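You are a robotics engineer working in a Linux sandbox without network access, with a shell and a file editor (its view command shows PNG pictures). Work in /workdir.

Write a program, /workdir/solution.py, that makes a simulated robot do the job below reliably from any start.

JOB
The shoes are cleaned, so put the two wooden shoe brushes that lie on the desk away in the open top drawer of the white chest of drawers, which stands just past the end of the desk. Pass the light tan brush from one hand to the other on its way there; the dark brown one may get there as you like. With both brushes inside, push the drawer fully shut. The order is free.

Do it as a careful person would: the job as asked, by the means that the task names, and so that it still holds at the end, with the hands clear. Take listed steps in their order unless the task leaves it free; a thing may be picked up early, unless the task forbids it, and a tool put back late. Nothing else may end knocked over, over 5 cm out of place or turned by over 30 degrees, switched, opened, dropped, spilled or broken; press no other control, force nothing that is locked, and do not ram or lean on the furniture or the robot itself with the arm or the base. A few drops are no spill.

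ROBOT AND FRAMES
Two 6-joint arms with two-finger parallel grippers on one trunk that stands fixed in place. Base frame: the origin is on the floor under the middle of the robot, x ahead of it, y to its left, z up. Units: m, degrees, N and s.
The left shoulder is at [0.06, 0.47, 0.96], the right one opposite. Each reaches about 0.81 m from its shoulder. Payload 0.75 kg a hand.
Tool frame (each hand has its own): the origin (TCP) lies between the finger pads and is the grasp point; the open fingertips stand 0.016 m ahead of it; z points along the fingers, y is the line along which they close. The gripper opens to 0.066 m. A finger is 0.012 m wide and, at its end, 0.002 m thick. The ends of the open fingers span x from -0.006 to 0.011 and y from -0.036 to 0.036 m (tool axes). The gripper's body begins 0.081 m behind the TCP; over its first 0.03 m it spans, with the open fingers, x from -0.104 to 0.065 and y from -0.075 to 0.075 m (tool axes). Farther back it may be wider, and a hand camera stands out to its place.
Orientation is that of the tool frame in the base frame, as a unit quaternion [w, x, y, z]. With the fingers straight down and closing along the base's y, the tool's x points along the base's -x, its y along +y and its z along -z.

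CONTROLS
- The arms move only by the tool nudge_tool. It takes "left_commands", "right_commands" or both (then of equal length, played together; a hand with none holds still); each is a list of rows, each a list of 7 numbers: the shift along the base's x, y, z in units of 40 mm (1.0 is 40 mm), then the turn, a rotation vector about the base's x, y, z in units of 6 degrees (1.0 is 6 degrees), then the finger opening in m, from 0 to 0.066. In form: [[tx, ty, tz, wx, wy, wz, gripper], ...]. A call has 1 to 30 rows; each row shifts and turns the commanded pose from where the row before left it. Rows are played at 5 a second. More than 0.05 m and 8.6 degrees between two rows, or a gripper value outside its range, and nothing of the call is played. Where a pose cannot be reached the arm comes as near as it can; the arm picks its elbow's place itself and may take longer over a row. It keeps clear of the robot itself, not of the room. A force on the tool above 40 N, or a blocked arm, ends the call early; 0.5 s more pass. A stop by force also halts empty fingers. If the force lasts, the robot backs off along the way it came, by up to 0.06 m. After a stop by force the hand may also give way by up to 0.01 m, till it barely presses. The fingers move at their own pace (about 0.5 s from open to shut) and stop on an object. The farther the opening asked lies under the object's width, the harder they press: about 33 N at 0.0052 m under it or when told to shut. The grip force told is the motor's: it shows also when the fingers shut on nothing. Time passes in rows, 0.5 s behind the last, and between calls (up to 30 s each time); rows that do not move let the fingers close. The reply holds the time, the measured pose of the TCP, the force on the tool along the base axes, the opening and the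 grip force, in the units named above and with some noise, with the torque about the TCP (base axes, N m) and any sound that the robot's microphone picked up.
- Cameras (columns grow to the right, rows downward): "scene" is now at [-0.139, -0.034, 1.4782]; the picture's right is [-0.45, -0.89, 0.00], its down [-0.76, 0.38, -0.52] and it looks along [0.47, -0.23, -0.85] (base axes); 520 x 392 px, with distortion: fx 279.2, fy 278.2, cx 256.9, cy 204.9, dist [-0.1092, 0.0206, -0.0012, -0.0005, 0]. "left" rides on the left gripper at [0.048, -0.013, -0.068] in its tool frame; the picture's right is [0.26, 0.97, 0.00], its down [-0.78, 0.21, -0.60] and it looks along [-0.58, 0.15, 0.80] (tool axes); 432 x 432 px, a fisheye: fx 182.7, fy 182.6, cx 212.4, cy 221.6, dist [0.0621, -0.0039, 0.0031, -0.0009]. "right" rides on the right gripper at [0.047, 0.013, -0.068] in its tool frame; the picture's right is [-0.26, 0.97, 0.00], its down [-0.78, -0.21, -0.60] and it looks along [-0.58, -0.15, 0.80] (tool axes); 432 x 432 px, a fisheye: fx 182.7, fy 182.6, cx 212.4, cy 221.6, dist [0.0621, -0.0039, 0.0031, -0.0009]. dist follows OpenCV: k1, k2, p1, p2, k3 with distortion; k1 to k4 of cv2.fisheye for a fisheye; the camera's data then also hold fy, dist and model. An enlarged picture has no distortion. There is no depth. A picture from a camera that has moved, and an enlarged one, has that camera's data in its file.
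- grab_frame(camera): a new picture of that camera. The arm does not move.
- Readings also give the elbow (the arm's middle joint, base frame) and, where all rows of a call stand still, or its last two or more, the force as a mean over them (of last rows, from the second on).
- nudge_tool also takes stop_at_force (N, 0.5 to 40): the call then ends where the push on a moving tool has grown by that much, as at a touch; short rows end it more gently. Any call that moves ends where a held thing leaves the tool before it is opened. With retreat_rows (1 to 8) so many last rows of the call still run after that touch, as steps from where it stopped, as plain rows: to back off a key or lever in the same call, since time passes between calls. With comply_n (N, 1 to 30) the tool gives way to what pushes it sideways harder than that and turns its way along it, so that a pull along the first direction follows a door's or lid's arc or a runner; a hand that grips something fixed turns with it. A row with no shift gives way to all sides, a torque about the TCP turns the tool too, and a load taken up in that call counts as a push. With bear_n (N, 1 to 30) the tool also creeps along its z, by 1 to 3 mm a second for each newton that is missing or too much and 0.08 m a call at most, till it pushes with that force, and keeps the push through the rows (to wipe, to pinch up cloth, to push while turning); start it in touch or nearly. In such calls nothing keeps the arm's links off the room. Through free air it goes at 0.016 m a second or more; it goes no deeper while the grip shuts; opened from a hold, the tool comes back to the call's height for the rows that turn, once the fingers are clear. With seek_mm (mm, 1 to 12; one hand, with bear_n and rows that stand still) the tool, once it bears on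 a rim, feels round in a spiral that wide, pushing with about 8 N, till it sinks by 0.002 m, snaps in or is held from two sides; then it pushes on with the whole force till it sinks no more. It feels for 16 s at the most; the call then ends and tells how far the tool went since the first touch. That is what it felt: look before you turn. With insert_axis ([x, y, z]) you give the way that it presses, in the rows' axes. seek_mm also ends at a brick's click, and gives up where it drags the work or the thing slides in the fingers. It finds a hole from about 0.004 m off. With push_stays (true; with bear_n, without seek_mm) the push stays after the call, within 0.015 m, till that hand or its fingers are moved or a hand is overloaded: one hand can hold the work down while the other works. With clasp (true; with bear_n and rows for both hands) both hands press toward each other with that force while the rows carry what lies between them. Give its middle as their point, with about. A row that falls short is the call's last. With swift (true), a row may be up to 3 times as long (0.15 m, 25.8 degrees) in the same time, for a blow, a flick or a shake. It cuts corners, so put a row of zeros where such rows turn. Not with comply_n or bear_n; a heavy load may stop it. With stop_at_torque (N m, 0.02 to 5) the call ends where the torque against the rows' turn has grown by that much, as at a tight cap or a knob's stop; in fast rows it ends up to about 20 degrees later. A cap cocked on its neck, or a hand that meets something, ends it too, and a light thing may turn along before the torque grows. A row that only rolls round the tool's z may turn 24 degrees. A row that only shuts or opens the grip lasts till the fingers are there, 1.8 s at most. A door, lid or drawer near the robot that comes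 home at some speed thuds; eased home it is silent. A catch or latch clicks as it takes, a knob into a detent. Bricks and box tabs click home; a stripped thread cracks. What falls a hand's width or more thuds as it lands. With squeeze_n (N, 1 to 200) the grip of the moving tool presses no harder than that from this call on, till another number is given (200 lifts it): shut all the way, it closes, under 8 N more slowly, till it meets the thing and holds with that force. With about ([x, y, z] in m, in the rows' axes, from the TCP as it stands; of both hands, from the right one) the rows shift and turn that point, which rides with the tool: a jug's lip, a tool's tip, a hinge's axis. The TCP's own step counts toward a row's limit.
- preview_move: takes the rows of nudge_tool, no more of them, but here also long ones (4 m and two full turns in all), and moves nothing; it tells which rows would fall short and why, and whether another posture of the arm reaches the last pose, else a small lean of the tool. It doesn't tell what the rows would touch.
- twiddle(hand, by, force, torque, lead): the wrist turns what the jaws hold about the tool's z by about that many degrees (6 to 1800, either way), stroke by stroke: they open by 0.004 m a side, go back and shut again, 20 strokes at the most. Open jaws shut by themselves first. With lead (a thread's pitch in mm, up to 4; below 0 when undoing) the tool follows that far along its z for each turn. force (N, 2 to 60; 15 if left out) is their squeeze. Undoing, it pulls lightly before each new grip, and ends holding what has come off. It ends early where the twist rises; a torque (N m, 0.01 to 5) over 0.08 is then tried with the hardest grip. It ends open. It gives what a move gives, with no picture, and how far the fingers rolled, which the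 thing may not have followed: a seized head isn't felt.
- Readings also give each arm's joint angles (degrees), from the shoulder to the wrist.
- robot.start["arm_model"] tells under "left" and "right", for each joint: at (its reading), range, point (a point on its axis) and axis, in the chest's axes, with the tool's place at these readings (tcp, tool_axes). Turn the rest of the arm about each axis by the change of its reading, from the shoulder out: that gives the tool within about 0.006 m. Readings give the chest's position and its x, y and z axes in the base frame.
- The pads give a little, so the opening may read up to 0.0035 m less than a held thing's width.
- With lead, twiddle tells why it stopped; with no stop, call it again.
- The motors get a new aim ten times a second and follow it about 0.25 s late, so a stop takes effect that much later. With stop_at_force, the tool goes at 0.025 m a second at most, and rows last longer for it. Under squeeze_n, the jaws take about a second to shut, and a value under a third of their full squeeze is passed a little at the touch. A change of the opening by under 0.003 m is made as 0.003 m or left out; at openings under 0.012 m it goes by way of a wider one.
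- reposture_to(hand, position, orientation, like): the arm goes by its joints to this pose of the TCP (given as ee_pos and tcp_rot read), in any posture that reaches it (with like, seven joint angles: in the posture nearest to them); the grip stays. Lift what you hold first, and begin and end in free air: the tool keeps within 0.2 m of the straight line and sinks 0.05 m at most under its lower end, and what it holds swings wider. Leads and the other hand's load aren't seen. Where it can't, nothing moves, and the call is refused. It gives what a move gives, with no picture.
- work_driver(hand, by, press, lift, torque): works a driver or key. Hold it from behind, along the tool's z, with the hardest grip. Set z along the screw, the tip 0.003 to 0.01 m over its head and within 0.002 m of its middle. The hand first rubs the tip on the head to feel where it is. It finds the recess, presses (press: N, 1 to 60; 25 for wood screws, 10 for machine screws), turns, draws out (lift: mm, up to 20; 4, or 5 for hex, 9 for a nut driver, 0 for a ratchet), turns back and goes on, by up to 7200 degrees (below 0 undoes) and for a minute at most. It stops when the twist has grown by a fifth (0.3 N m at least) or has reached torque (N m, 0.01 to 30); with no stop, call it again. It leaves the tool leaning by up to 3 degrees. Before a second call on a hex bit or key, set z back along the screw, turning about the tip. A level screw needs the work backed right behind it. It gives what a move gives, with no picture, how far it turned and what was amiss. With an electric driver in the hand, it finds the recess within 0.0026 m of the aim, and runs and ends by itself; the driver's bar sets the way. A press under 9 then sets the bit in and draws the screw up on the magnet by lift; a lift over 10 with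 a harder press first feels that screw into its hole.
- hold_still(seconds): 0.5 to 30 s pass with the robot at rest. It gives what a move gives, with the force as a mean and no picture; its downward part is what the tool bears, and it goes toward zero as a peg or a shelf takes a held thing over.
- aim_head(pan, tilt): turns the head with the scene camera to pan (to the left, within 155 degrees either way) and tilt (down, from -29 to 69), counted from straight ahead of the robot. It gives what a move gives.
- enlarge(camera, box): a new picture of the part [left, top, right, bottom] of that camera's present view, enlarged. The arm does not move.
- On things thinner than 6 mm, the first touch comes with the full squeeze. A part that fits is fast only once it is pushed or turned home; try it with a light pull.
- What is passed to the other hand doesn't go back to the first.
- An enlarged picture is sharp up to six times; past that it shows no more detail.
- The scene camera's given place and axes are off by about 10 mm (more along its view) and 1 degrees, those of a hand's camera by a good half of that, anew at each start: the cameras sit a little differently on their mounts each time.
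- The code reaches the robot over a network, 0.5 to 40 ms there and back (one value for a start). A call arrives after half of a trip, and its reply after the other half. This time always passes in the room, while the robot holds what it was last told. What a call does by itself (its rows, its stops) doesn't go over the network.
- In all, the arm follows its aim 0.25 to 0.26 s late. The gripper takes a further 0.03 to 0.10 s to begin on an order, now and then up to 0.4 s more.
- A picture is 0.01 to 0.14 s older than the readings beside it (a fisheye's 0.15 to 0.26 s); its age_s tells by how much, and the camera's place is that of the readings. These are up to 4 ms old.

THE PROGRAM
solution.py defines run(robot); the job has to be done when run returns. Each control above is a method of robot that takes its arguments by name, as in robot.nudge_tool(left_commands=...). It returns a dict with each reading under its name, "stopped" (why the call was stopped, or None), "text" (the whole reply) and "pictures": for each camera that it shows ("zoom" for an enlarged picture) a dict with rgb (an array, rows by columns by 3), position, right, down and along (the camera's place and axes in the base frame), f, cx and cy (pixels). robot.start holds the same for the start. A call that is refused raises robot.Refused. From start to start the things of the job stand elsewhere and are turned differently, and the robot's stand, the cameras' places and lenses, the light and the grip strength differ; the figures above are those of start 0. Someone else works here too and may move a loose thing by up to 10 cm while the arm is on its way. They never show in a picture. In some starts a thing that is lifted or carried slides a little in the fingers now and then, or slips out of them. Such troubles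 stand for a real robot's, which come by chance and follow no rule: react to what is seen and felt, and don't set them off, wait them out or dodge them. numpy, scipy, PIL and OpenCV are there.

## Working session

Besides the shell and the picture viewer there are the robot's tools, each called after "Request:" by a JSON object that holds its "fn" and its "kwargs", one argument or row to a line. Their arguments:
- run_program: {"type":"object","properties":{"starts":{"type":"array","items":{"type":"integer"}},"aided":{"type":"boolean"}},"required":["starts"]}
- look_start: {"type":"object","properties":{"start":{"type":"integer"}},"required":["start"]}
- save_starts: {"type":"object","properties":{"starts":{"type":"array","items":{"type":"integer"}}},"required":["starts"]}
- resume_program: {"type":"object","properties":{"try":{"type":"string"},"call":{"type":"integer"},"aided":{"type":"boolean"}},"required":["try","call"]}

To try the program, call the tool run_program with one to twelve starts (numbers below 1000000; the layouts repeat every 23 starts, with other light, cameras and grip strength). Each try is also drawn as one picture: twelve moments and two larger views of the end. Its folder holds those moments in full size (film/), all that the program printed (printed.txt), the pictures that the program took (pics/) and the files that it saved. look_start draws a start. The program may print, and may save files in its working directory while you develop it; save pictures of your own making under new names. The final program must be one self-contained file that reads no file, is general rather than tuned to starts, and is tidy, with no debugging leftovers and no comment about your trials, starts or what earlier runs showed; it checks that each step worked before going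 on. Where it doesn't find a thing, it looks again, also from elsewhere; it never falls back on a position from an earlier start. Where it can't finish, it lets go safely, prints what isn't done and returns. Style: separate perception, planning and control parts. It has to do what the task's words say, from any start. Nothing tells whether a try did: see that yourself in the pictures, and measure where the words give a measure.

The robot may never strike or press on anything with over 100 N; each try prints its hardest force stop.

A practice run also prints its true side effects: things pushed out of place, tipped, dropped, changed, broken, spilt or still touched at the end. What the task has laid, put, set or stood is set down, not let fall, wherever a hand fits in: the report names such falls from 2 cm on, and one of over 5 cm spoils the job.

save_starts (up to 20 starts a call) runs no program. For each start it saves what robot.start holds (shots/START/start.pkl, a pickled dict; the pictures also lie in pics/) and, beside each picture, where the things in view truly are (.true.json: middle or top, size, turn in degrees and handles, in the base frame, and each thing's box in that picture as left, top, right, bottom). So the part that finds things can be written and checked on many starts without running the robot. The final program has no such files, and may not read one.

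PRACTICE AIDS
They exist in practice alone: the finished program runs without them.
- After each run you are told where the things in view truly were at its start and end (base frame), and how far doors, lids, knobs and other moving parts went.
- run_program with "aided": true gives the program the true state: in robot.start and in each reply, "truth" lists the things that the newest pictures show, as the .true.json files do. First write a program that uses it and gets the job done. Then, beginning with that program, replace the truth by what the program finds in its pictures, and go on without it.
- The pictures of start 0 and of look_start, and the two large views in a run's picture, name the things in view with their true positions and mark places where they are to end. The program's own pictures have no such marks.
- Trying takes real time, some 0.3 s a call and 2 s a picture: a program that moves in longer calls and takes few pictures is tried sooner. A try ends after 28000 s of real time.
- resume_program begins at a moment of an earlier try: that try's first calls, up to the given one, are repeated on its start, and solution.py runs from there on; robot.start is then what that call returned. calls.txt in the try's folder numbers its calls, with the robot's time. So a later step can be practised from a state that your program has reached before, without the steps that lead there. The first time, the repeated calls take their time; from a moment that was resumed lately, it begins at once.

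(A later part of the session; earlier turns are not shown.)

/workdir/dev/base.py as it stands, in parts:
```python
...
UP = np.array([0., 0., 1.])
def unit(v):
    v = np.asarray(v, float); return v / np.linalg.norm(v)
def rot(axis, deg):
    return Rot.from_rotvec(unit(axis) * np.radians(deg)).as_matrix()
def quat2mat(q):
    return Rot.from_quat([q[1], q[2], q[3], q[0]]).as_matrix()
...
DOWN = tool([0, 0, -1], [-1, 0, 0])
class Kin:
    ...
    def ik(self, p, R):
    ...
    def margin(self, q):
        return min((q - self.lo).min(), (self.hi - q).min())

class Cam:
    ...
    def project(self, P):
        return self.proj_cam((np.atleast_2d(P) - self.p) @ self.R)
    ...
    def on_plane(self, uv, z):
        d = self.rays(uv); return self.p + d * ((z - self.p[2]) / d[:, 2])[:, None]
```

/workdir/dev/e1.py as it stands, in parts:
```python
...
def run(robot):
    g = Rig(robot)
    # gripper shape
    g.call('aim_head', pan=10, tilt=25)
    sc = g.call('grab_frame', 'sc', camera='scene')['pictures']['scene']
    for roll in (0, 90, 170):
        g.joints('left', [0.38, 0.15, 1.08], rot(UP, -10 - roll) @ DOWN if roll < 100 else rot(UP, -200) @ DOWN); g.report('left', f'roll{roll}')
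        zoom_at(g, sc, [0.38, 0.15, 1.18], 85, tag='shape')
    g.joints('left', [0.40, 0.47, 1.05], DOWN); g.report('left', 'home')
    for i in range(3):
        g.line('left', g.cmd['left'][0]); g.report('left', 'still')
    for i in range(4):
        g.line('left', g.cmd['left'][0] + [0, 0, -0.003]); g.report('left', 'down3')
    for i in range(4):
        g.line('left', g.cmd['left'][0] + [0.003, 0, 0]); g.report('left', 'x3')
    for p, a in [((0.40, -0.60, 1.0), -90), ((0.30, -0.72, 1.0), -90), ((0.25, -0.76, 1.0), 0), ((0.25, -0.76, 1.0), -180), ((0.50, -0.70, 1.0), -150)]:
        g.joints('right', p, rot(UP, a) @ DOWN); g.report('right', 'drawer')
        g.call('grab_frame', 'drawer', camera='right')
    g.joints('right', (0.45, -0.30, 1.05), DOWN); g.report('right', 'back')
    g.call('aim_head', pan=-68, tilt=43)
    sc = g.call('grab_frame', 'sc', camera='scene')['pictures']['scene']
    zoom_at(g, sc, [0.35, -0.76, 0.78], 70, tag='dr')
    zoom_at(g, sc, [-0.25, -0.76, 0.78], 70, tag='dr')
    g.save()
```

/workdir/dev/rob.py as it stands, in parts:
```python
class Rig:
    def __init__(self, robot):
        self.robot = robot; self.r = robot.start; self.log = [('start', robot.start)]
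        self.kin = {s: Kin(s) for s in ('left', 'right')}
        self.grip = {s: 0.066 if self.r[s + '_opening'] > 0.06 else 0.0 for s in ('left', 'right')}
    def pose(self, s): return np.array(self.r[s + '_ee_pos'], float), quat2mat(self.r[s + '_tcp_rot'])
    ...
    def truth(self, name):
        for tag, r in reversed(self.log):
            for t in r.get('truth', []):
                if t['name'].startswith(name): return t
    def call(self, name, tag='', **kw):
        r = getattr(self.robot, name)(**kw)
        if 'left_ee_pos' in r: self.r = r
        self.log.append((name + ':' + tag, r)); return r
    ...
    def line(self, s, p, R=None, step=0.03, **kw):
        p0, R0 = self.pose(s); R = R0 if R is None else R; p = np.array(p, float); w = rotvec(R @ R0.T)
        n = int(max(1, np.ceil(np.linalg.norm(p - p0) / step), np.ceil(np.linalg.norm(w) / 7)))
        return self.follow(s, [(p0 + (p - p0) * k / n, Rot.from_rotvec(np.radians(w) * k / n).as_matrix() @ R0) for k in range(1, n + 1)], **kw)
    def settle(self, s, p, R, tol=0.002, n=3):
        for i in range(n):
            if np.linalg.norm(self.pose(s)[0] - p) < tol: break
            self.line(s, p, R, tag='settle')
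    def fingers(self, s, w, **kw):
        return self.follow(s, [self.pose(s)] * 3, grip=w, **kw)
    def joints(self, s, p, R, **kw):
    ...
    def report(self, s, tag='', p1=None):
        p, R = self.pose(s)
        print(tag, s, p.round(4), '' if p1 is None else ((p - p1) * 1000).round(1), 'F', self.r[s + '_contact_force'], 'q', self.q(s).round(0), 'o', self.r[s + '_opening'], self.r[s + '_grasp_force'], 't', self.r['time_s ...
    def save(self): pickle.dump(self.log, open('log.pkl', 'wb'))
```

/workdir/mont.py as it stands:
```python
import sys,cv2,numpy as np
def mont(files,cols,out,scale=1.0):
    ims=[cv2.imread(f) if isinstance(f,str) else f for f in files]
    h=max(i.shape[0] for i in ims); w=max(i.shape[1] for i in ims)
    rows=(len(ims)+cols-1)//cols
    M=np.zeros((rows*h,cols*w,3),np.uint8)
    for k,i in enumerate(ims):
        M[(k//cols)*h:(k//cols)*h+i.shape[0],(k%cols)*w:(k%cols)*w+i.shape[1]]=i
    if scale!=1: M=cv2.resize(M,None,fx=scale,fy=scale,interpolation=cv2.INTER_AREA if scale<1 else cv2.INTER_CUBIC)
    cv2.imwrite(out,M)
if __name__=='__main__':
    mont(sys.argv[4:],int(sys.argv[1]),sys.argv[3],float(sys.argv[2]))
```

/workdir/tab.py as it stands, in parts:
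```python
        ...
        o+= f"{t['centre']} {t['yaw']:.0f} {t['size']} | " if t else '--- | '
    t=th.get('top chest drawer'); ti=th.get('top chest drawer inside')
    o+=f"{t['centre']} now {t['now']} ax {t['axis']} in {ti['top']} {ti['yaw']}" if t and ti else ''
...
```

```bash
cd /workdir; cat > t.py <<'E'
exec(open('dev/base.py').read())
np.set_printoptions(suppress=True,linewidth=200)
for s in [3,7,16,32]:
    log=pickle.load(open(f'runs/007_start{s}/log.pkl','rb'))
    print('start',s)
    for tag,r in log:
        if tag in('hold_still:survey','grab_frame:shut'):
            t=[t for t in r['truth'] if t['name'].startswith('horse')]
            if not t: print('none'); continue
            t=t[0]; R=quat2mat(r['right_tcp_rot']); p=np.array(r['right_ee_pos'])
            d=np.array(t['centre'])-p
            yaw=np.degrees(np.arctan2(R[1,0],R[0,0]))
            print(p.round(2),round(yaw),'world',(d*1000).round(1),'tool',(R.T@d*1000).round(1),'dyaw',round((t['yaw']-yaw+90)%180-90,1),'tilt',t['tilt'],'readtilt',np.degrees(np.arccos(-R[2,2])).round(1),round((t['foot_top_z'][1]-t['foot_top_z'][0])*1000))
E
python3 t.py; python3 mont.py 4 1 v/a.png $(ls runs/007_start{3,32}/pics/*right.png | grep -v 000_)
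```

```text
start 3Traceback (most recent call last):
  File "/workdir/t.py", line 10, in <module>
    t=t[0]; R=quat2mat(r['right_tcp_rot']); p=np.array(r['right_ee_pos'])
                       ~^^^^^^^^^^^^^^^^^
KeyError: 'right_tcp_rot'
```

View /workdir/v/a.png

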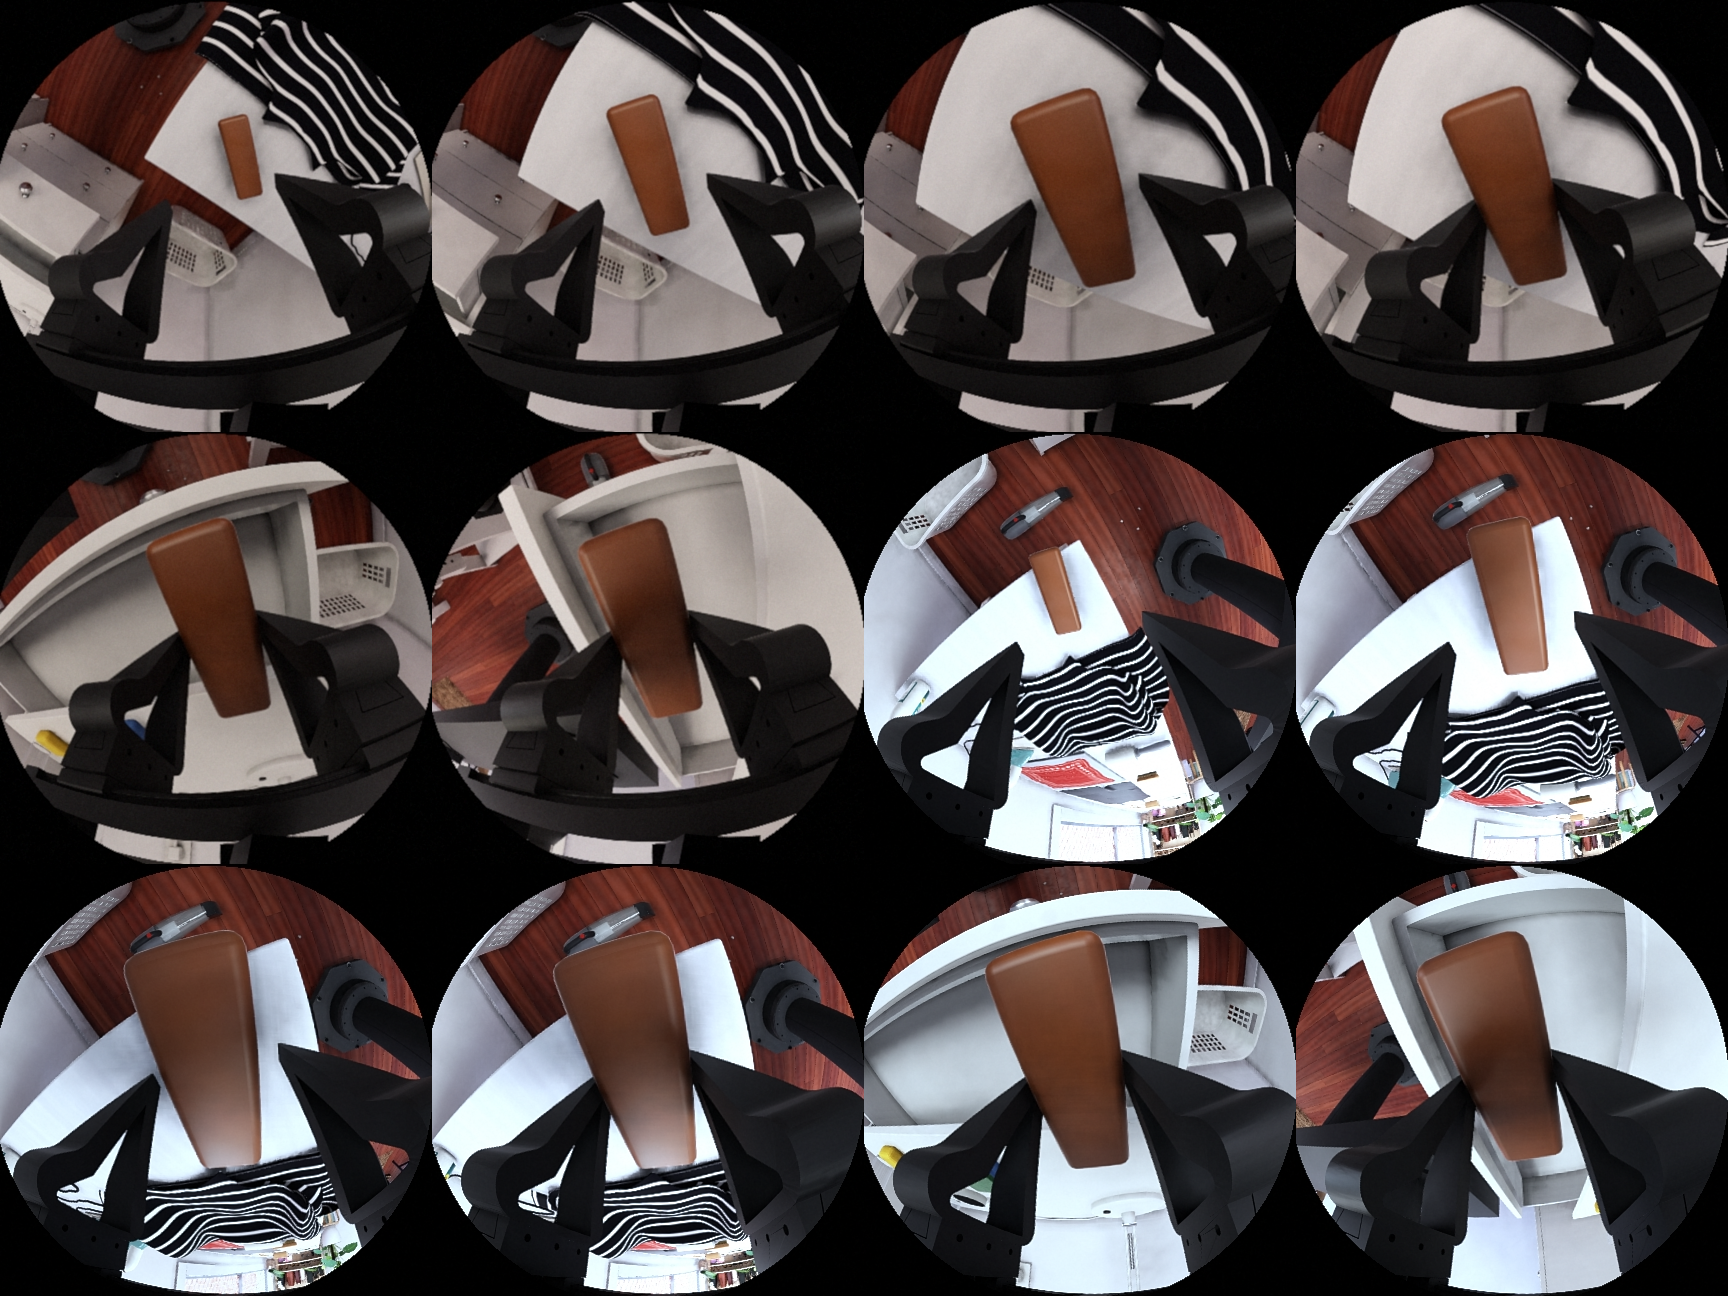

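```bash
cd /workdir; sed -i "s/    for tag,r in log:/    for tag,r in log:\n        if 'right_ee_pos' in r: last=r/; s/quat2mat(r\['right_tcp_rot'\]); p=np.array(r\[/quat2mat(last['right_tcp_rot']); p=np.array(last[/" t.py; python3 t.py
```

```text
start 3
[ 0.62 -0.31  0.78] 143 world [  0.1  -0.7 -11.6] tool [-0.5 -0.4 11.6] dyaw 0.1 tilt 0 readtilt 0.3 36
[ 0.59 -0.31  0.82] 143 world [  0.5  -0.9 -11.4] tool [-1.1 -0.2 11.4] dyaw -0.0 tilt 1 readtilt 1.6 38
[ 0.56 -0.4   0.96] 180 world [  0.5   0.7 -11.4] tool [-0.7  0.3 11.4] dyaw 0.2 tilt 3 readtilt 2.2 40
[ 0.4  -0.5   0.99] 151 world [  1.1   1.2 -12. ] tool [-0.2  1.6 12. ] dyaw 0.3 tilt 2 readtilt 0.7 41
[ 0.3  -0.74  0.96] 179 world [  2.3  -0.1 -12.4] tool [-2.1 -0.3 12.4] dyaw -0.3 tilt 4 readtilt 1.6 45
[ 0.3  -0.74  0.9 ] 91 world [  1.4  -0.7 -12.9] tool [-0.6  1.6 12.9] dyaw -0.7 tilt 1 readtilt 0.8 39
[ 0.3  -0.74  0.9 ] 0 world [  0.6   0.6 -12.3] tool [ 0.7 -0.5 12.3] dyaw -1.0 tilt 3 readtilt 0.8 40
[ 0.3  -0.74  0.91] -91 world [  1.3   1.3 -12.6] tool [-1.1 -1.7 12.6] dyaw -0.3 tilt 4 readtilt 2.3 44
[ 0.15 -0.76  0.95] -179 world [  2.3   0.2 -12.6] tool [-2.8  0.1 12.5] dyaw -0.8 tilt 1 readtilt 2.1 38
[ 0.39 -0.5   0.98] 150 world [  0.7   0.7 -11.9] tool [-0.3  1.4 11.9] dyaw -0.5 tilt 2 readtilt 2.3 38
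[ 0.45 -0.1   0.98] -90 world [ -1.5   0.4 -11.1] tool [-0.4  1.2 11.1] dyaw 0.4 tilt 3 readtilt 1.4 44
[ 0.45 -0.1   0.98] 91 world [ -0.4  -1.2 -10.6] tool [-0.8 -0.1 10.6] dyaw 0.3 tilt 4 readtilt 2.6 43
start 7
[ 0.56 -0.37  0.78] -171 world [ 4.3  0.5 -8.1] tool [-4.5 -0.2  8. ] dyaw 0.1 tilt 0 readtilt 1.2 37
[ 0.53 -0.37  0.83] -171 world [ 4.4  0.  -7.7] tool [-4.5 -0.7  7.6] dyaw -0.1 tilt 0 readtilt 0.9 36
[ 0.55 -0.4   0.95] -180 world [ 4.7 -0.7 -8. ] tool [-4.8 -0.7  7.9] dyaw -0.3 tilt 1 readtilt 0.8 37
[ 0.4  -0.5   0.99] 150 world [ 3.8 -3.  -7.7] tool [-4.6 -0.6  7.8] dyaw 0.0 tilt 3 readtilt 1.7 43
[ 0.3  -0.74  0.96] 180 world [ 3.4  1.9 -8.4] tool [-3.2  1.7  8.5] dyaw 0.4 tilt 2 readtilt 1.9 41
[ 0.3  -0.74  0.9 ] 90 world [-0.4 -2.7 -8.1] tool [-2.7 -0.4  8.1] dyaw 0.8 tilt 2 readtilt 0.5 40
[ 0.3  -0.74  0.9 ] 0 world [-4.9  1.1 -7.7] tool [-4.8 -1.1  7.7] dyaw 0.7 tilt 3 readtilt 0.6 42
[ 0.3  -0.74  0.91] -91 world [-1.3  6.6 -8.2] tool [-6.3  1.1  8.4] dyaw 0.5 tilt 4 readtilt 2.4 44
[ 0.15 -0.76  0.96] -180 world [ 3.1  2.9 -8.6] tool [-3.5  2.9  8.5] dyaw 0.5 tilt 3 readtilt 2.6 42
[ 0.4  -0.5   0.98] 150 world [ 4.  -3.3 -7.9] tool [-5.1 -0.5  7.9] dyaw 0.5 tilt 3 readtilt 2.0 41
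[ 0.45 -0.1   0.98] -90 world [ 0.9  4.  -8.3] tool [-4.  -1.   8.3] dyaw 0.4 tilt 1 readtilt 1.0 37
[ 0.45 -0.1   0.98] 91 world [ 1.3 -4.8 -8.7] tool [-4.6  1.5  8.8] dyaw 0.2 tilt 4 readtilt 2.2 45
start 16
[ 0.65 -0.35  0.78] -173 world [  1.7   0.4 -11.8] tool [-1.7  0.2 11.8] dyaw 1.3 tilt 0 readtilt 0.2 36
[ 0.62 -0.35  0.81] -173 world [  2.3   1.1 -11.5] tool [-2.9  0.9 11.4] dyaw 0.8 tilt 0 readtilt 2.3 36
[ 0.56 -0.39  0.96] -180 world [  2.6   0.6 -10.6] tool [-2.5  0.5 10.6] dyaw 0.7 tilt 3 readtilt 0.5 43
[ 0.4  -0.5   0.99] 150 world [  3.   -0.3 -11.7] tool [-2.6  1.3 11.7] dyaw 0.9 tilt 3 readtilt 1.0 41
[ 0.3  -0.74  0.96] 179 world [  4.2  -3.8 -11.3] tool [-4.  -4.  11.3] dyaw 0.7 tilt 5 readtilt 1.8 45
[ 0.3  -0.74  0.9 ] 91 world [  0.6  -6.9 -15.1] tool [-6.9  0.8 15.1] dyaw -0.8 tilt 1 readtilt 1.1 38
[ 0.3  -0.74  0.89] 0 world [ -2.5  -4.3 -14.8] tool [-2.2  4.4 14.8] dyaw -0.9 tilt 2 readtilt 1.2 40
[ 0.3  -0.74  0.91] -91 world [  0.   -1.4 -15.1] tool [ 1.7 -0.7 15.1] dyaw -0.2 tilt 1 readtilt 2.8 37
[ 0.15 -0.76  0.95] -179 world [  2.1  -6.1 -14.5] tool [-2.6 -6.1 14.4] dyaw 0.1 tilt 2 readtilt 2.4 39
[ 0.4  -0.5   0.98] 150 world [  2.6   0.1 -14.1] tool [-2.1  1.9 14. ] dyaw 0.2 tilt 0 readtilt 2.1 37
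[ 0.45 -0.1   0.98] -91 world [ -3.2   4.7 -15.2] tool [-4.8  2.9 15.2] dyaw 0.6 tilt 1 readtilt 1.3 37
[ 0.45 -0.1   0.98] 91 world [ -3.7   0.6 -25. ] tool [ 1.4 -3.  25.1] dyaw 0.3 tilt 8 readtilt 2.3 52
start 32
[ 0.56 -0.36  0.78] -106 world [  0.2   0.  -10. ] tool [-0.1 -0.2 10. ] dyaw 2.0 tilt 0 readtilt 0.4 36
[ 0.53 -0.36  0.83] -106 world [  0.1   0.2 -10.6] tool [-0.3 -0.3 10.6] dyaw 1.8 tilt 1 readtilt 1.4 37
[ 0.55 -0.4   0.94] -180 world [ -0.4  -0.8 -10. ] tool [ 0.1 -0.4 10. ] dyaw 1.6 tilt 3 readtilt 2.8 40
[ 0.4  -0.5   0.99] 150 world [ -0.6  -1.8 -10.1] tool [-0.2 -1.7 10.1] dyaw 2.3 tilt 4 readtilt 1.3 44
[ 0.3  -0.74  0.96] 180 world [ -2.3  -1.3 -11.1] tool [ 2.6 -1.5 11. ] dyaw 2.2 tilt 3 readtilt 1.7 42
[ 0.3  -0.74  0.9 ] 90 world [ -2.1  -0.4 -10.3] tool [-0.4 -2.1 10.3] dyaw 2.6 tilt 3 readtilt 0.3 43
[ 0.3  -0.74  0.9 ] 0 world [ -1.2  -1.1 -14.5] tool [-1.   1.2 14.5] dyaw 4.5 tilt 2 readtilt 0.9 41
[ 0.3  -0.74  0.91] -91 world [ -2.2  -2.8 -14.9] tool [ 3.1  1.7 14.9] dyaw 4.5 tilt 3 readtilt 2.3 38
[ 0.15 -0.76  0.95] -179 world [ -6.5  -1.9 -15.6] tool [ 5.9 -1.8 15.8] dyaw 3.9 tilt 3 readtilt 2.2 43
[ 0.4  -0.5   0.99] 149 world [ -1.2  -2.  -14.5] tool [ 0.  -1.9 14.6] dyaw 4.6 tilt 3 readtilt 1.6 41
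[ 0.45 -0.1   0.98] -90 world [  1.2   0.4 -15.6] tool [-0.5 -1.5 15.6] dyaw 3.4 tilt 1 readtilt 1.0 39
[ 0.45 -0.1   0.98] 91 world [  0.2   3.4 -18.7] tool [ 3.8  0.7 18.6] dyaw 3.3 tilt 2 readtilt 2.0 40
```

```bash
cd /workdir; cat > t.py <<'E'
exec(open('dev/base.py').read())
np.set_printoptions(suppress=True,linewidth=200)
for s in [3,7,32]:
    log=pickle.load(open(f'runs/007_start{s}/log.pkl','rb'))
    print('start',s)
    for tag,r in log[:14]:
        if 'right_ee_pos' in r: print(tag, r['right_ee_pos'], np.array(r['right_joint angles']), r['right_contact_force'])
log=pickle.load(open('runs/006_start3/log.pkl','rb'))
Z=[Cam(r['pictures']['zoom']) for t,r in log if t=='enlarge:dr']
sc=[Cam(r['pictures']['scene']) for t,r in log if t=='grab_frame:sc'][-1]
for z in (0.87,0.88,0.89): print('shelf',z,Z[1].on_plane([[230,311]],z),sc.on_plane([[355,277],[197,240]],z))
ims=[]
for i,(t,r) in enumerate(log):
    if 'left_ee_pos' in r: last=r
    if t=='enlarge:shape':
        c=Cam(r['pictures']['zoom']); R=quat2mat(last['left_tcp_rot']); p=np.array(last['left_ee_pos'])
        im=cv2.resize((255*(c.rgb/255.)**0.55).astype(np.uint8)[...,::-1],None,fx=2,fy=2,interpolation=cv2.INTER_CUBIC)
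        def box(lo,hi,col):
            V=np.array([[x,y,z] for x in(lo[0],hi[0]) for y in (lo[1],hi[1]) for z in (lo[2],hi[2])])
            uv=(c.project(V@R.T+p)*2).astype(int)
            for a in range(8):
                for b in (1,2,4):
                    if not a&b: cv2.line(im,tuple(uv[a]),tuple(uv[a|b]),col,1)
        box((-.035,-.075,-.105),(.035,.075,-.081),(0,255,0)); box((-.006,-.033,.015),(.006,.033,.016),(0,255,255))
        box((.036,-.025,-.08),(.06,-.001,-.056),(255,255,0)); box((-.112,-.022,-.135),(-.06,.022,-.095),(255,0,255))
        ims.append(im[150:784,200:940])
cv2.imwrite('v/a.png',np.hstack(ims[:2]))
E
python3 t.py
```

```text
start 3
start [0.322, -0.4344, 1.0683] [  7.8 -17.6   0.  106.8  -0.1  91.3   7.7] [0.3, -0.8, 0.2]
nudge_tool: [0.5871, -0.3113, 0.9347] [16.9 44.3  0.  45.4 -0.5 90.9 53.5] [-28.1, -9.7, -5.5]
nudge_tool: [0.6177, -0.3074, 0.8406] [16.3 57.3  0.  38.6 -0.2 84.6 53.7] [-30.3, -8.4, 0.0]
nudge_tool:settle [0.6229, -0.3079, 0.8369] [16.  57.5  0.  39.1  0.1 82.7 53. ] [15.5, 4.8, 4.0]
nudge_tool:settle [0.6193, -0.3095, 0.8366] [15.9 57.5  0.  39.1  0.3 83.7 52.9] [-2.9, -0.2, -1.2]
nudge_tool:settle [0.6191, -0.3103, 0.8368] [15.9 57.5  0.  39.1  0.1 83.9 52.9] [-7.3, -2.0, -1.7]
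nudge_tool: [0.623, -0.3096, 0.7935] [15.9 59.7  0.  43.2  0.1 76.1 52.7] [8.0, 1.5, 4.1]
nudge_tool:settle [0.619, -0.3088, 0.7781] [16.1 60.9  0.  43.9 -0.1 75.1 53. ] [-17.5, -6.0, 3.1]
nudge_tool:settle [0.6173, -0.3085, 0.7766] [16.2 61.2  0.  43.5  0.  75.7 53.1] [-24.8, -6.9, 3.2]
nudge_tool:settle [0.6198, -0.3082, 0.7797] [16.1 61.6  0.  42.2  0.1 76.5 53.1] [-28.4, -8.1, 2.9]
nudge_tool: [0.6199, -0.3083, 0.7796] [16.1 61.6  0.  42.2  0.1 76.5 53.1] [-14.1, -3.6, 3.1]
start 7
start [0.2454, -0.3814, 1.1225] [ 25.4 -27.5   0.  104.3   0.2 103.5  25.4] [0.0, 0.1, 0.3]
nudge_tool: [0.5238, -0.3739, 0.9376] [11.6 25.7  0.  77.2  0.2 77.8  2.5] [-17.6, -2.9, -2.6]
nudge_tool: [0.5635, -0.3741, 0.8401] [10.7 39.2  0.  73.4  0.3 67.4  1.3] [-18.5, -3.2, 2.3]
nudge_tool: [0.5699, -0.3728, 0.7843] [10.8 45.   0.  74.1 -0.1 60.1  2.1] [3.6, 0.6, 5.6]
nudge_tool:settle [0.5628, -0.374, 0.7761] [10.9 45.1  0.  75.8 -0.1 59.2  2. ] [6.0, 1.0, 4.3]
nudge_tool:settle [0.5617, -0.3729, 0.7755] [11.  45.1  0.  75.9 -0.1 59.2  2. ] [7.4, 1.3, 0.6]
nudge_tool:settle [0.5587, -0.3733, 0.7758] [11.  45.1  0.  75.9 -0.1 60.2  2. ] [-14.4, -3.4, -0.7]
nudge_tool: [0.5587, -0.3725, 0.7771] [11.1 45.1  0.  75.6 -0.2 60.6  2.3] [-15.5, -3.2, 0.4]
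nudge_tool: [0.536, -0.3723, 0.8268] [11.6 35.9  0.  82.3  0.  62.6  2.6] [19.8, 3.8, -7.1]
hold_still:survey [0.5346, -0.372, 0.8267] [11.7 35.7  0.  82.6  0.  62.6  2.6] [19.1, 3.8, -7.6]
start 32
start [0.3518, -0.4123, 1.0896] [ 11.2 -11.2   0.   96.8   0.   94.9  11. ] [0.6, -0.5, -0.1]
nudge_tool: [0.5267, -0.3588, 0.9388] [ 13.1  27.1   0.   74.7   0.6  79.2 -60.3] [-14.7, -3.7, -1.0]
nudge_tool: [0.5598, -0.3524, 0.8395] [ 13.1  39.7   0.   72.6   0.5  68.1 -61.8] [-16.7, -2.8, 2.3]
nudge_tool:settle [0.5635, -0.3543, 0.8382] [ 13.1  39.8   0.   72.6  -0.4  67.3 -61.1] [-0.3, -0.1, 3.8]
nudge_tool:settle [0.5622, -0.3556, 0.8369] [ 12.8  39.8   0.   72.9  -0.1  67.2 -61.1] [9.4, 1.6, 2.4]
nudge_tool:settle [0.5605, -0.356, 0.8356] [ 12.8  39.8   0.   73.1  -0.1  67.2 -61.1] [13.1, 2.3, -1.2]
nudge_tool: [0.5627, -0.3547, 0.7925] [ 12.9  43.6   0.   75.1   0.   60.5 -61. ] [3.6, -0.7, 5.3]
nudge_tool:settle [0.5583, -0.3551, 0.7785] [ 12.9  45.1   0.   75.2   0.2  60.3 -61. ] [-10.2, -1.2, 4.4]
nudge_tool:settle [0.5604, -0.3548, 0.7779] [ 12.9  45.2   0.   75.2   0.   59.7 -61.1] [-8.3, -2.1, 4.4]
nudge_tool:settle [0.5605, -0.3548, 0.7779] [ 12.9  45.2   0.   75.2   0.   59.7 -61.1] [-11.2, -3.6, 2.2]
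nudge_tool: [0.5608, -0.355, 0.778] [ 13.1  45.2   0.   75.1  -0.4  59.7 -60.8] [-7.5, -2.1, 0.9]
shelf 0.87 [[-0.24074388 -0.56306309  0.87      ]] [[-0.23814777 -0.56390686  0.87      ]
 [ 0.17992115 -0.52438958  0.87      ]]
shelf 0.88 [[-0.23965231 -0.55552726  0.88      ]] [[-0.2370973  -0.55635767  0.88      ]
 [ 0.17435242 -0.51746606  0.88      ]]
shelf 0.89 [[-0.23856073 -0.54799142  0.89      ]] [[-0.23604683 -0.54880848  0.89      ]
 [ 0.16878369 -0.51054254  0.89      ]]
```

View /workdir/v/a.png

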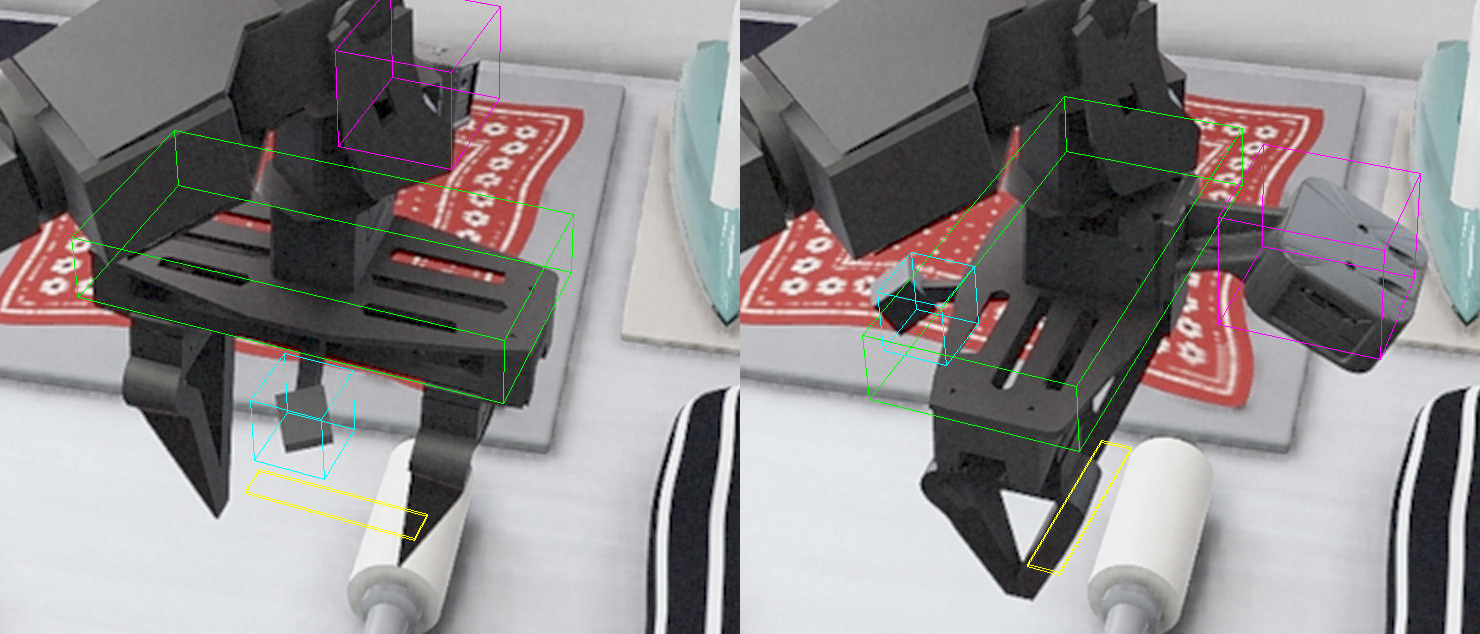

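```bash
cd /workdir; cat > dev/e3.py <<'E'
def hand(heading, lean=0., roll=0.):
    """fingers down, camera looking along heading; lean: fingers point along heading; roll about heading"""
    return rot(UP, heading) @ rot([1, 0, 0], roll) @ rot([0, 1, 0], -lean) @ DOWN
def along(deg): return np.array([np.cos(np.radians(deg)), np.sin(np.radians(deg)), 0.])
def reach_ok(k, p, R):
    qs = k.ik(p, R)
    if not qs: return None
    q = qs[0]
    return q if k.margin(q) > 3 and q[2] > 32 and abs(q[5]) < 160 else None
def plan(k, c, yaw, leans, s, rolls):
    best = None
    for h in (yaw, yaw + 180):
        for a in leans:
            for b in rolls:
                R = hand(h, a, b); p = c + along(h) * s
                q = reach_ok(k, p, R)
                if q is None or reach_ok(k, p + UP * 0.06, R) is None: continue
                cost = abs(a - leans[0]) + 3 * abs(b) + 0.1 * abs(q[5]) + 0.5 * max(0, 55 - q[2])
                if best is None or cost < best[0]: best = (cost, h, a, b, p, R)
    return best
def zoom_at(g, cam_pic, P, half, camera='scene', tag=''):
    u, v = Cam(cam_pic).project(P)[0]; h, w = cam_pic['rgb'].shape[:2]
    hx, hy = half, half * h / w
    u = np.clip(u, hx, w - hx); v = np.clip(v, hy, h - hy)
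    return g.call('enlarge', tag, camera=camera, box=[int(u - hx), int(v - hy), int(u + hx), int(v + hy)])
def snap(g, s, tag):
    g.call('hold_still', tag, seconds=0.5); g.call('grab_frame', tag, camera=s)
def pick(g, s, name, leans, off):
    k = g.kin[s]
    t = g.truth(name); c = np.array(t['centre']); d = unit((c - k.S) * [1, 1, 0])
    p = c - d * 0.06; p[2] = 0.93; R = hand(np.degrees(np.arctan2(d[1], d[0])), 15)
    while reach_ok(k, p, R) is None: p -= d * 0.01
    g.joints(s, p, R); snap(g, s, 'survey_' + name)
    for it in range(3):
        t = g.truth(name); c = np.array(t['centre']); c[2] = 0.773
        b = plan(k, c, t['yaw'], leans, off, [0, 5, -5, 10, -10, 15, -15, 20, -20, 25, -25, 30, -30, 35, -35])
        _, h, a, be, p, R = b; p = p + UP * 0.033 * abs(np.sin(np.radians(be))) * 0.6
        print('plan', name, round(h), a, be)
        g.joints(s, p + UP * 0.06, R); g.settle(s, p + UP * 0.06, R, n=1); snap(g, s, 'hover_' + name)
        if np.linalg.norm(np.array(g.truth(name)['centre'])[:2] - c[:2]) < 0.005: break
    g.line(s, p + UP * 0.008, R, step=0.015); g.settle(s, p, R); g.report(s, 'at', p)
    g.fingers(s, 0.0); g.report(s, 'shut', p); print(g.truth(name))
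    g.line(s, p + UP * 0.05 - d * 0.01, R, step=0.015); snap(g, s, 'lifted_' + name); print(g.truth(name), g.r[s + '_opening'])
    p = p - d * 0.08; p[2] = 0.93
    g.line(s, p, R)
    return a
def place(g, name, p, R):
    s = 'right'
    g.joints(s, [p[0], p[1], 0.93], R); g.settle(s, np.array([p[0], p[1], 0.92]), R, n=1); snap(g, s, 'above_' + name); print(g.truth(name))
    g.line(s, p + UP * 0.03, R, step=0.02); g.report(s, 'low', p)
    for i in range(7):
        g.line(s, g.pose(s)[0] - UP * 0.007, g.pose(s)[1]); g.report(s, 'step', p); t = g.truth(name); print('    ', t['foot_top_z'])
        if t['foot_top_z'][0] < 0.6925 and g.pose(s)[0][2] < p[2] + 0.003: break
    g.fingers(s, 0.066); g.line(s, [p[0], p[1], 0.93], R); snap(g, s, 'placed_' + name); print(g.truth(name))
def run(robot):
    g = Rig(robot); s = 'right'
    try:
        g.joints('left', [0.36, 0.52, 1.05], DOWN); g.joints('right', [0.36, -0.47, 1.05], DOWN)
        g.call('aim_head', pan=-62, tilt=45)
        sc = g.call('grab_frame', 'chest', camera='scene')['pictures']['scene']
        zoom_at(g, sc, [0.2, -0.78, 0.78], 130, tag='chest')
        g.call('aim_head', pan=0, tilt=42)
        sc = g.call('grab_frame', 'desk', camera='scene')['pictures']['scene']
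        zoom_at(g, sc, [0.65, 0.47, 0.78], 100, tag='desk'); zoom_at(g, sc, [0.65, -0.35, 0.78], 100, tag='desk')
        t = [t for t in robot.start['truth'] if t['name'] == 'top chest drawer'][0]
        xc = t['centre'][0]; yp = t['handles'][0][1] - 0.029
        g.joints(s, [0.36, -0.70, 1.02], hand(-90, -15)); snap(g, s, 'chest0')
        R = hand(0)
        g.joints(s, [xc + 0.27, yp - 0.04, 0.92], R); snap(g, s, 'chest1')
        p = np.array([xc + 0.27, yp, 0.812])
        g.line(s, p + UP * 0.05, R); g.settle(s, p + UP * 0.05, R, n=1); g.line(s, p + UP * 0.006, R, step=0.015); g.settle(s, p, R, n=2)
        g.fingers(s, 0.0); g.report(s, 'pinch', p); print(g.truth('top chest drawer'), [t['now'] for t in g.r['truth'] if 'now' in t])
        g.line(s, p + [0, 0.07, 0], R, step=0.01); g.report(s, 'pulled', p); print([t['now'] for t in g.r['truth'] if 'now' in t])
        yp = g.pose(s)[0][1]
        g.fingers(s, 0.066); g.line(s, [p[0], yp, 0.93], R); print([t['now'] for t in g.r['truth'] if 'now' in t])
        g.line(s, [p[0] - 0.03, yp - 0.12, 0.95], R); snap(g, s, 'chest2')
        a = pick(g, s, 'horse', [0, 5, 10, 15, 20, 25, 30, 35], 0.0)
        place(g, 'horse', np.array([xc + 0.23, yp - 0.125, 0.715]), hand(0, a))
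        g.joints(s, [0.38, -0.40, 1.0], hand(-40))
        a = pick(g, 'left', 'crepe', [40, 45], -0.033)
        H = np.array([0.40, -0.10, 0.92]); h = -60
        g.joints('left', H - along(h) * 0.033, hand(h, a)); g.settle('left', H - along(h) * 0.033, hand(h, a), n=1)
        snap(g, 'left', 'offer')
        R = hand(h, -10); p = H + along(h) * 0.033
        g.joints(s, p + along(h) * 0.07 + UP * 0.06, R); snap(g, s, 'meet0')
        g.line(s, p + along(h) * 0.035 + UP * 0.025, R); snap(g, s, 'meet1')
        t = g.truth('crepe'); print(t); p = np.array(t['centre']) + along(h) * 0.033 + UP * 0.005
        g.line(s, p, R, step=0.012); g.settle(s, p, R, n=2); g.report(s, 'meet', p); snap(g, s, 'meet2')
        g.call('aim_head', pan=-10, tilt=45); sc = g.call('grab_frame', 'pass', camera='scene')['pictures']['scene']; zoom_at(g, sc, H + UP * 0.06, 80, tag='pass')
        g.fingers(s, 0.0); g.report(s, 'took', p)
        g.fingers('left', 0.066); pl, Rl = g.pose('left'); g.line('left', pl - along(h) * 0.08, Rl); snap(g, s, 'took'); print(g.truth('crepe'))
        g.joints('left', [0.36, 0.52, 1.05], DOWN)
        place(g, 'crepe', np.array([xc + 0.10, yp - 0.125, 0.714]), hand(0, -10))
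        g.line(s, [xc + 0.17, yp - 0.125, 0.97], hand(0)); snap(g, s, 'both')
        R = hand(-90, 45); p = np.array([xc + 0.29, yp + 0.06, 0.79])
        g.grip[s] = 0.0
        g.joints(s, p + UP * 0.12, R); g.line(s, p, R); g.report(s, 'before push', p)
        y_shut = t0 = [t for t in robot.start['truth'] if t['name'] == 'top chest drawer'][0]['handles'][0][1] - 0.22 + 0.012
        g.line(s, [p[0], y_shut + 0.03, p[2]], R, step=0.012); g.report(s, 'push', np.array([p[0], y_shut, p[2]]))
        for i in range(8):
            g.line(s, g.pose(s)[0] - [0, 0.006, 0], g.pose(s)[1]); g.report(s, 'push', np.array([p[0], y_shut, p[2]])); print([t['now'] for t in g.r['truth'] if 'now' in t], g.r['text'][-100:] if 'thud' in g.r['text'] else '')
        g.line(s, [p[0], y_shut + 0.1, p[2] + 0.03], R); g.joints(s, [xc + 0.29, y_shut + 0.12, 0.95], hand(-90, 0), grip=0.066); snap(g, s, 'shut')
        g.joints('right', [0.36, -0.40, 1.05], DOWN)
        g.call('aim_head', pan=-62, tilt=45)
        sc = g.call('grab_frame', 'chestshut', camera='scene')['pictures']['scene']
        zoom_at(g, sc, [0.2, -0.78, 0.78], 130, tag='chestshut')
    finally:
        g.save()
E
cat dev/base.py dev/rob.py dev/e3.py > solution.py
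```

```text
(no output)
```

Request:
{"fn": "run_program", "kwargs": {
  "starts": [3],
  "aided": true
}}

```text
start 3: the program ran to its end; ended at 142 s after 128 calls; force stops 2, the hardest at 40 N; side effects: none; picture: runs/008_start3/film.png
truly, at the start (base frame, m): horsehair buffing brush middle [0.62, -0.309, 0.768], turned 143.0 degrees; top chest drawer inside top [0.06, -0.851, 0.692], turned 180.0 degrees; crepe suede brush middle [0.596, 0.445, 0.766], turned -144.0 degrees; top chest drawer middle [0.06, -0.791, 0.723], slid to 0.2 (shut 0.0, open 0.343); lint roller middle [0.618, 0.183, 0.776], turned 0.0 degrees
truly, at the end (base frame, m): crepe suede brush middle [0.122, -0.975, 0.708], turned -179.0 degrees; top chest drawer middle [0.06, -0.991, 0.723], slid to -0.0 (shut 0.0, open 0.343)
truly, parts that move: top chest drawer slides from 0 (shut) to 343 (open) mm: 200 at the start, 0 to 244 on the way, -0 at the end; desk lamp switch slides from 0 (shut) to 2 (open) mm: -0 at the start, -0 to -0 on the way, -0 at the end; lint roller drum turns from 0 (shut) to 360 (open) degrees: 0 at the start, 0 to 0 on the way, 0 at the end; second chest drawer slides from 0 (shut) to 343 (open) mm: 0 at the start, 0 to 0 on the way, 0 at the end; third chest drawer slides from 0 (shut) to 343 (open) mm: 0 at the start, 0 to 0 on the way, 0 at the end
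755]
step right [ 0.1578 -0.7339  0.7379] [-2.2 -0.4 23.9] F [-2.1, -0.4, 5.9] q [-63.  24. 133. -20.  28. -45.] o 0.0336 24.2 t 106.3
     [0.714, 0.748]
step right [ 0.1577 -0.733   0.73  ] [-2.3  0.5 16. ] F [-1.0, 1.1, 6.3] q [-63.  25. 133. -20.  26. -44.] o 0.0336 23.9 t 107.0
     [0.707, 0.741]
step right [ 0.1564 -0.7312  0.7229] [-3.6  2.3  8.9] F [-3.4, 5.9, 7.5] q [-63.  27. 133. -21.  25. -44.] o 0.0336 24.2 t 107.7
     [0.7, 0.734]
step right [ 0.1558 -0.7303  0.7159] [-4.2  3.2  1.9] F [-3.5, 7.8, 7.9] q [-63.  28. 133. -22.  24. -42.] o 0.0336 24.2 t 108.4
     [0.693, 0.726]
step right [ 0.1561 -0.7314  0.7134] [-3.9  2.1 -0.6] F [-5.6, 12.9, 29.1] q [-63.  29. 133. -23.  24. -41.] o 0.0336 23.7 t 109.1
     [0.691, 0.724]
{'name': 'crepe suede brush', 'centre': [0.122, -0.732, 0.708], 'size': [0.11, 0.034, 0.033], 'yaw': -179.0, 'tilt': 0, 'foot_top_z': [0.691, 0.724]}
before push right [ 0.3514 -0.5485  0.7908] [1.4 0.  0.8] F [6.1, 1.3, 4.3] q [ 12.  25. 132. -60.  54. 152.] o 0.0 19.0 t 121.1
push right [ 0.3477 -0.7912  0.7863] [-2.3 36.8 -3.7] F [-8.6, 11.7, 7.0] q [-32.  29. 123. -90.  36. 136.] o 0.0 19.0 t 125.8
push right [ 0.3476 -0.7976  0.7861] [-2.4 30.4 -3.9] F [-8.3, 11.8, 8.8] q [-33.  29. 122. -89.  36. 136.] o 0.0 18.4 t 126.5
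[0.0315, -0.0, 0.0] 
push right [ 0.3476 -0.8033  0.7862] [-2.4 24.7 -3.8] F [-7.5, 12.2, 7.7] q [-34.  30. 121. -90.  35. 135.] o 0.0 18.7 t 127.2
[0.0257, -0.0, 0.0] 
push right [ 0.3477 -0.8091  0.7862] [-2.3 18.9 -3.8] F [-8.3, 12.6, 8.2] q [-35.  30. 120. -90.  35. 134.] o 0.0 19.0 t 127.9
[0.0199, -0.0, 0.0] 
push right [ 0.3456 -0.8166  0.7855] [-4.4 11.4 -4.5] F [-8.1, 8.0, 7.0] q [-36.  30. 120. -90.  35. 134.] o 0.0 19.4 t 128.6
[0.0122, -0.0, 0.0] 
push right [ 0.3448 -0.8245  0.7851] [-5.2  3.5 -4.9] F [-7.9, 8.4, 6.3] q [-37.  31. 119. -90.  34. 133.] o 0.0 19.2 t 129.5
[0.0, -0.0, 0.0] 
push right [ 0.3443 -0.8291  0.7849] [-5.7 -1.1 -5.1] F [-9.5, 12.1, 8.0] q [-38.  31. 118. -90.  34. 133.] o 0.0 18.9 t 130.2
[-0.0, -0.0, 0.0] 
push right [ 0.3459 -0.8293  0.7835] [-4.1 -1.3 -6.5] F [-14.8, 23.1, 12.4] q [-38.  32. 118. -90.  34. 132.] o 0.0 18.5 t 130.9
[-0.0, -0.0, 0.0] 
 STOP stopped in row 1 (right hand): the force on the tool passed its limit at 40 N (the readings are from after the stop); the commanded pose is now the measured one
push right [ 0.3474 -0.8291  0.7809] [-2.6 -1.1 -9.1] F [-4.0, 7.3, 3.6] q [-38.  32. 117. -89.  33. 131.] o 0.0002 0.5 t 131.9
[-0.0, -0.0, 0.0]
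```

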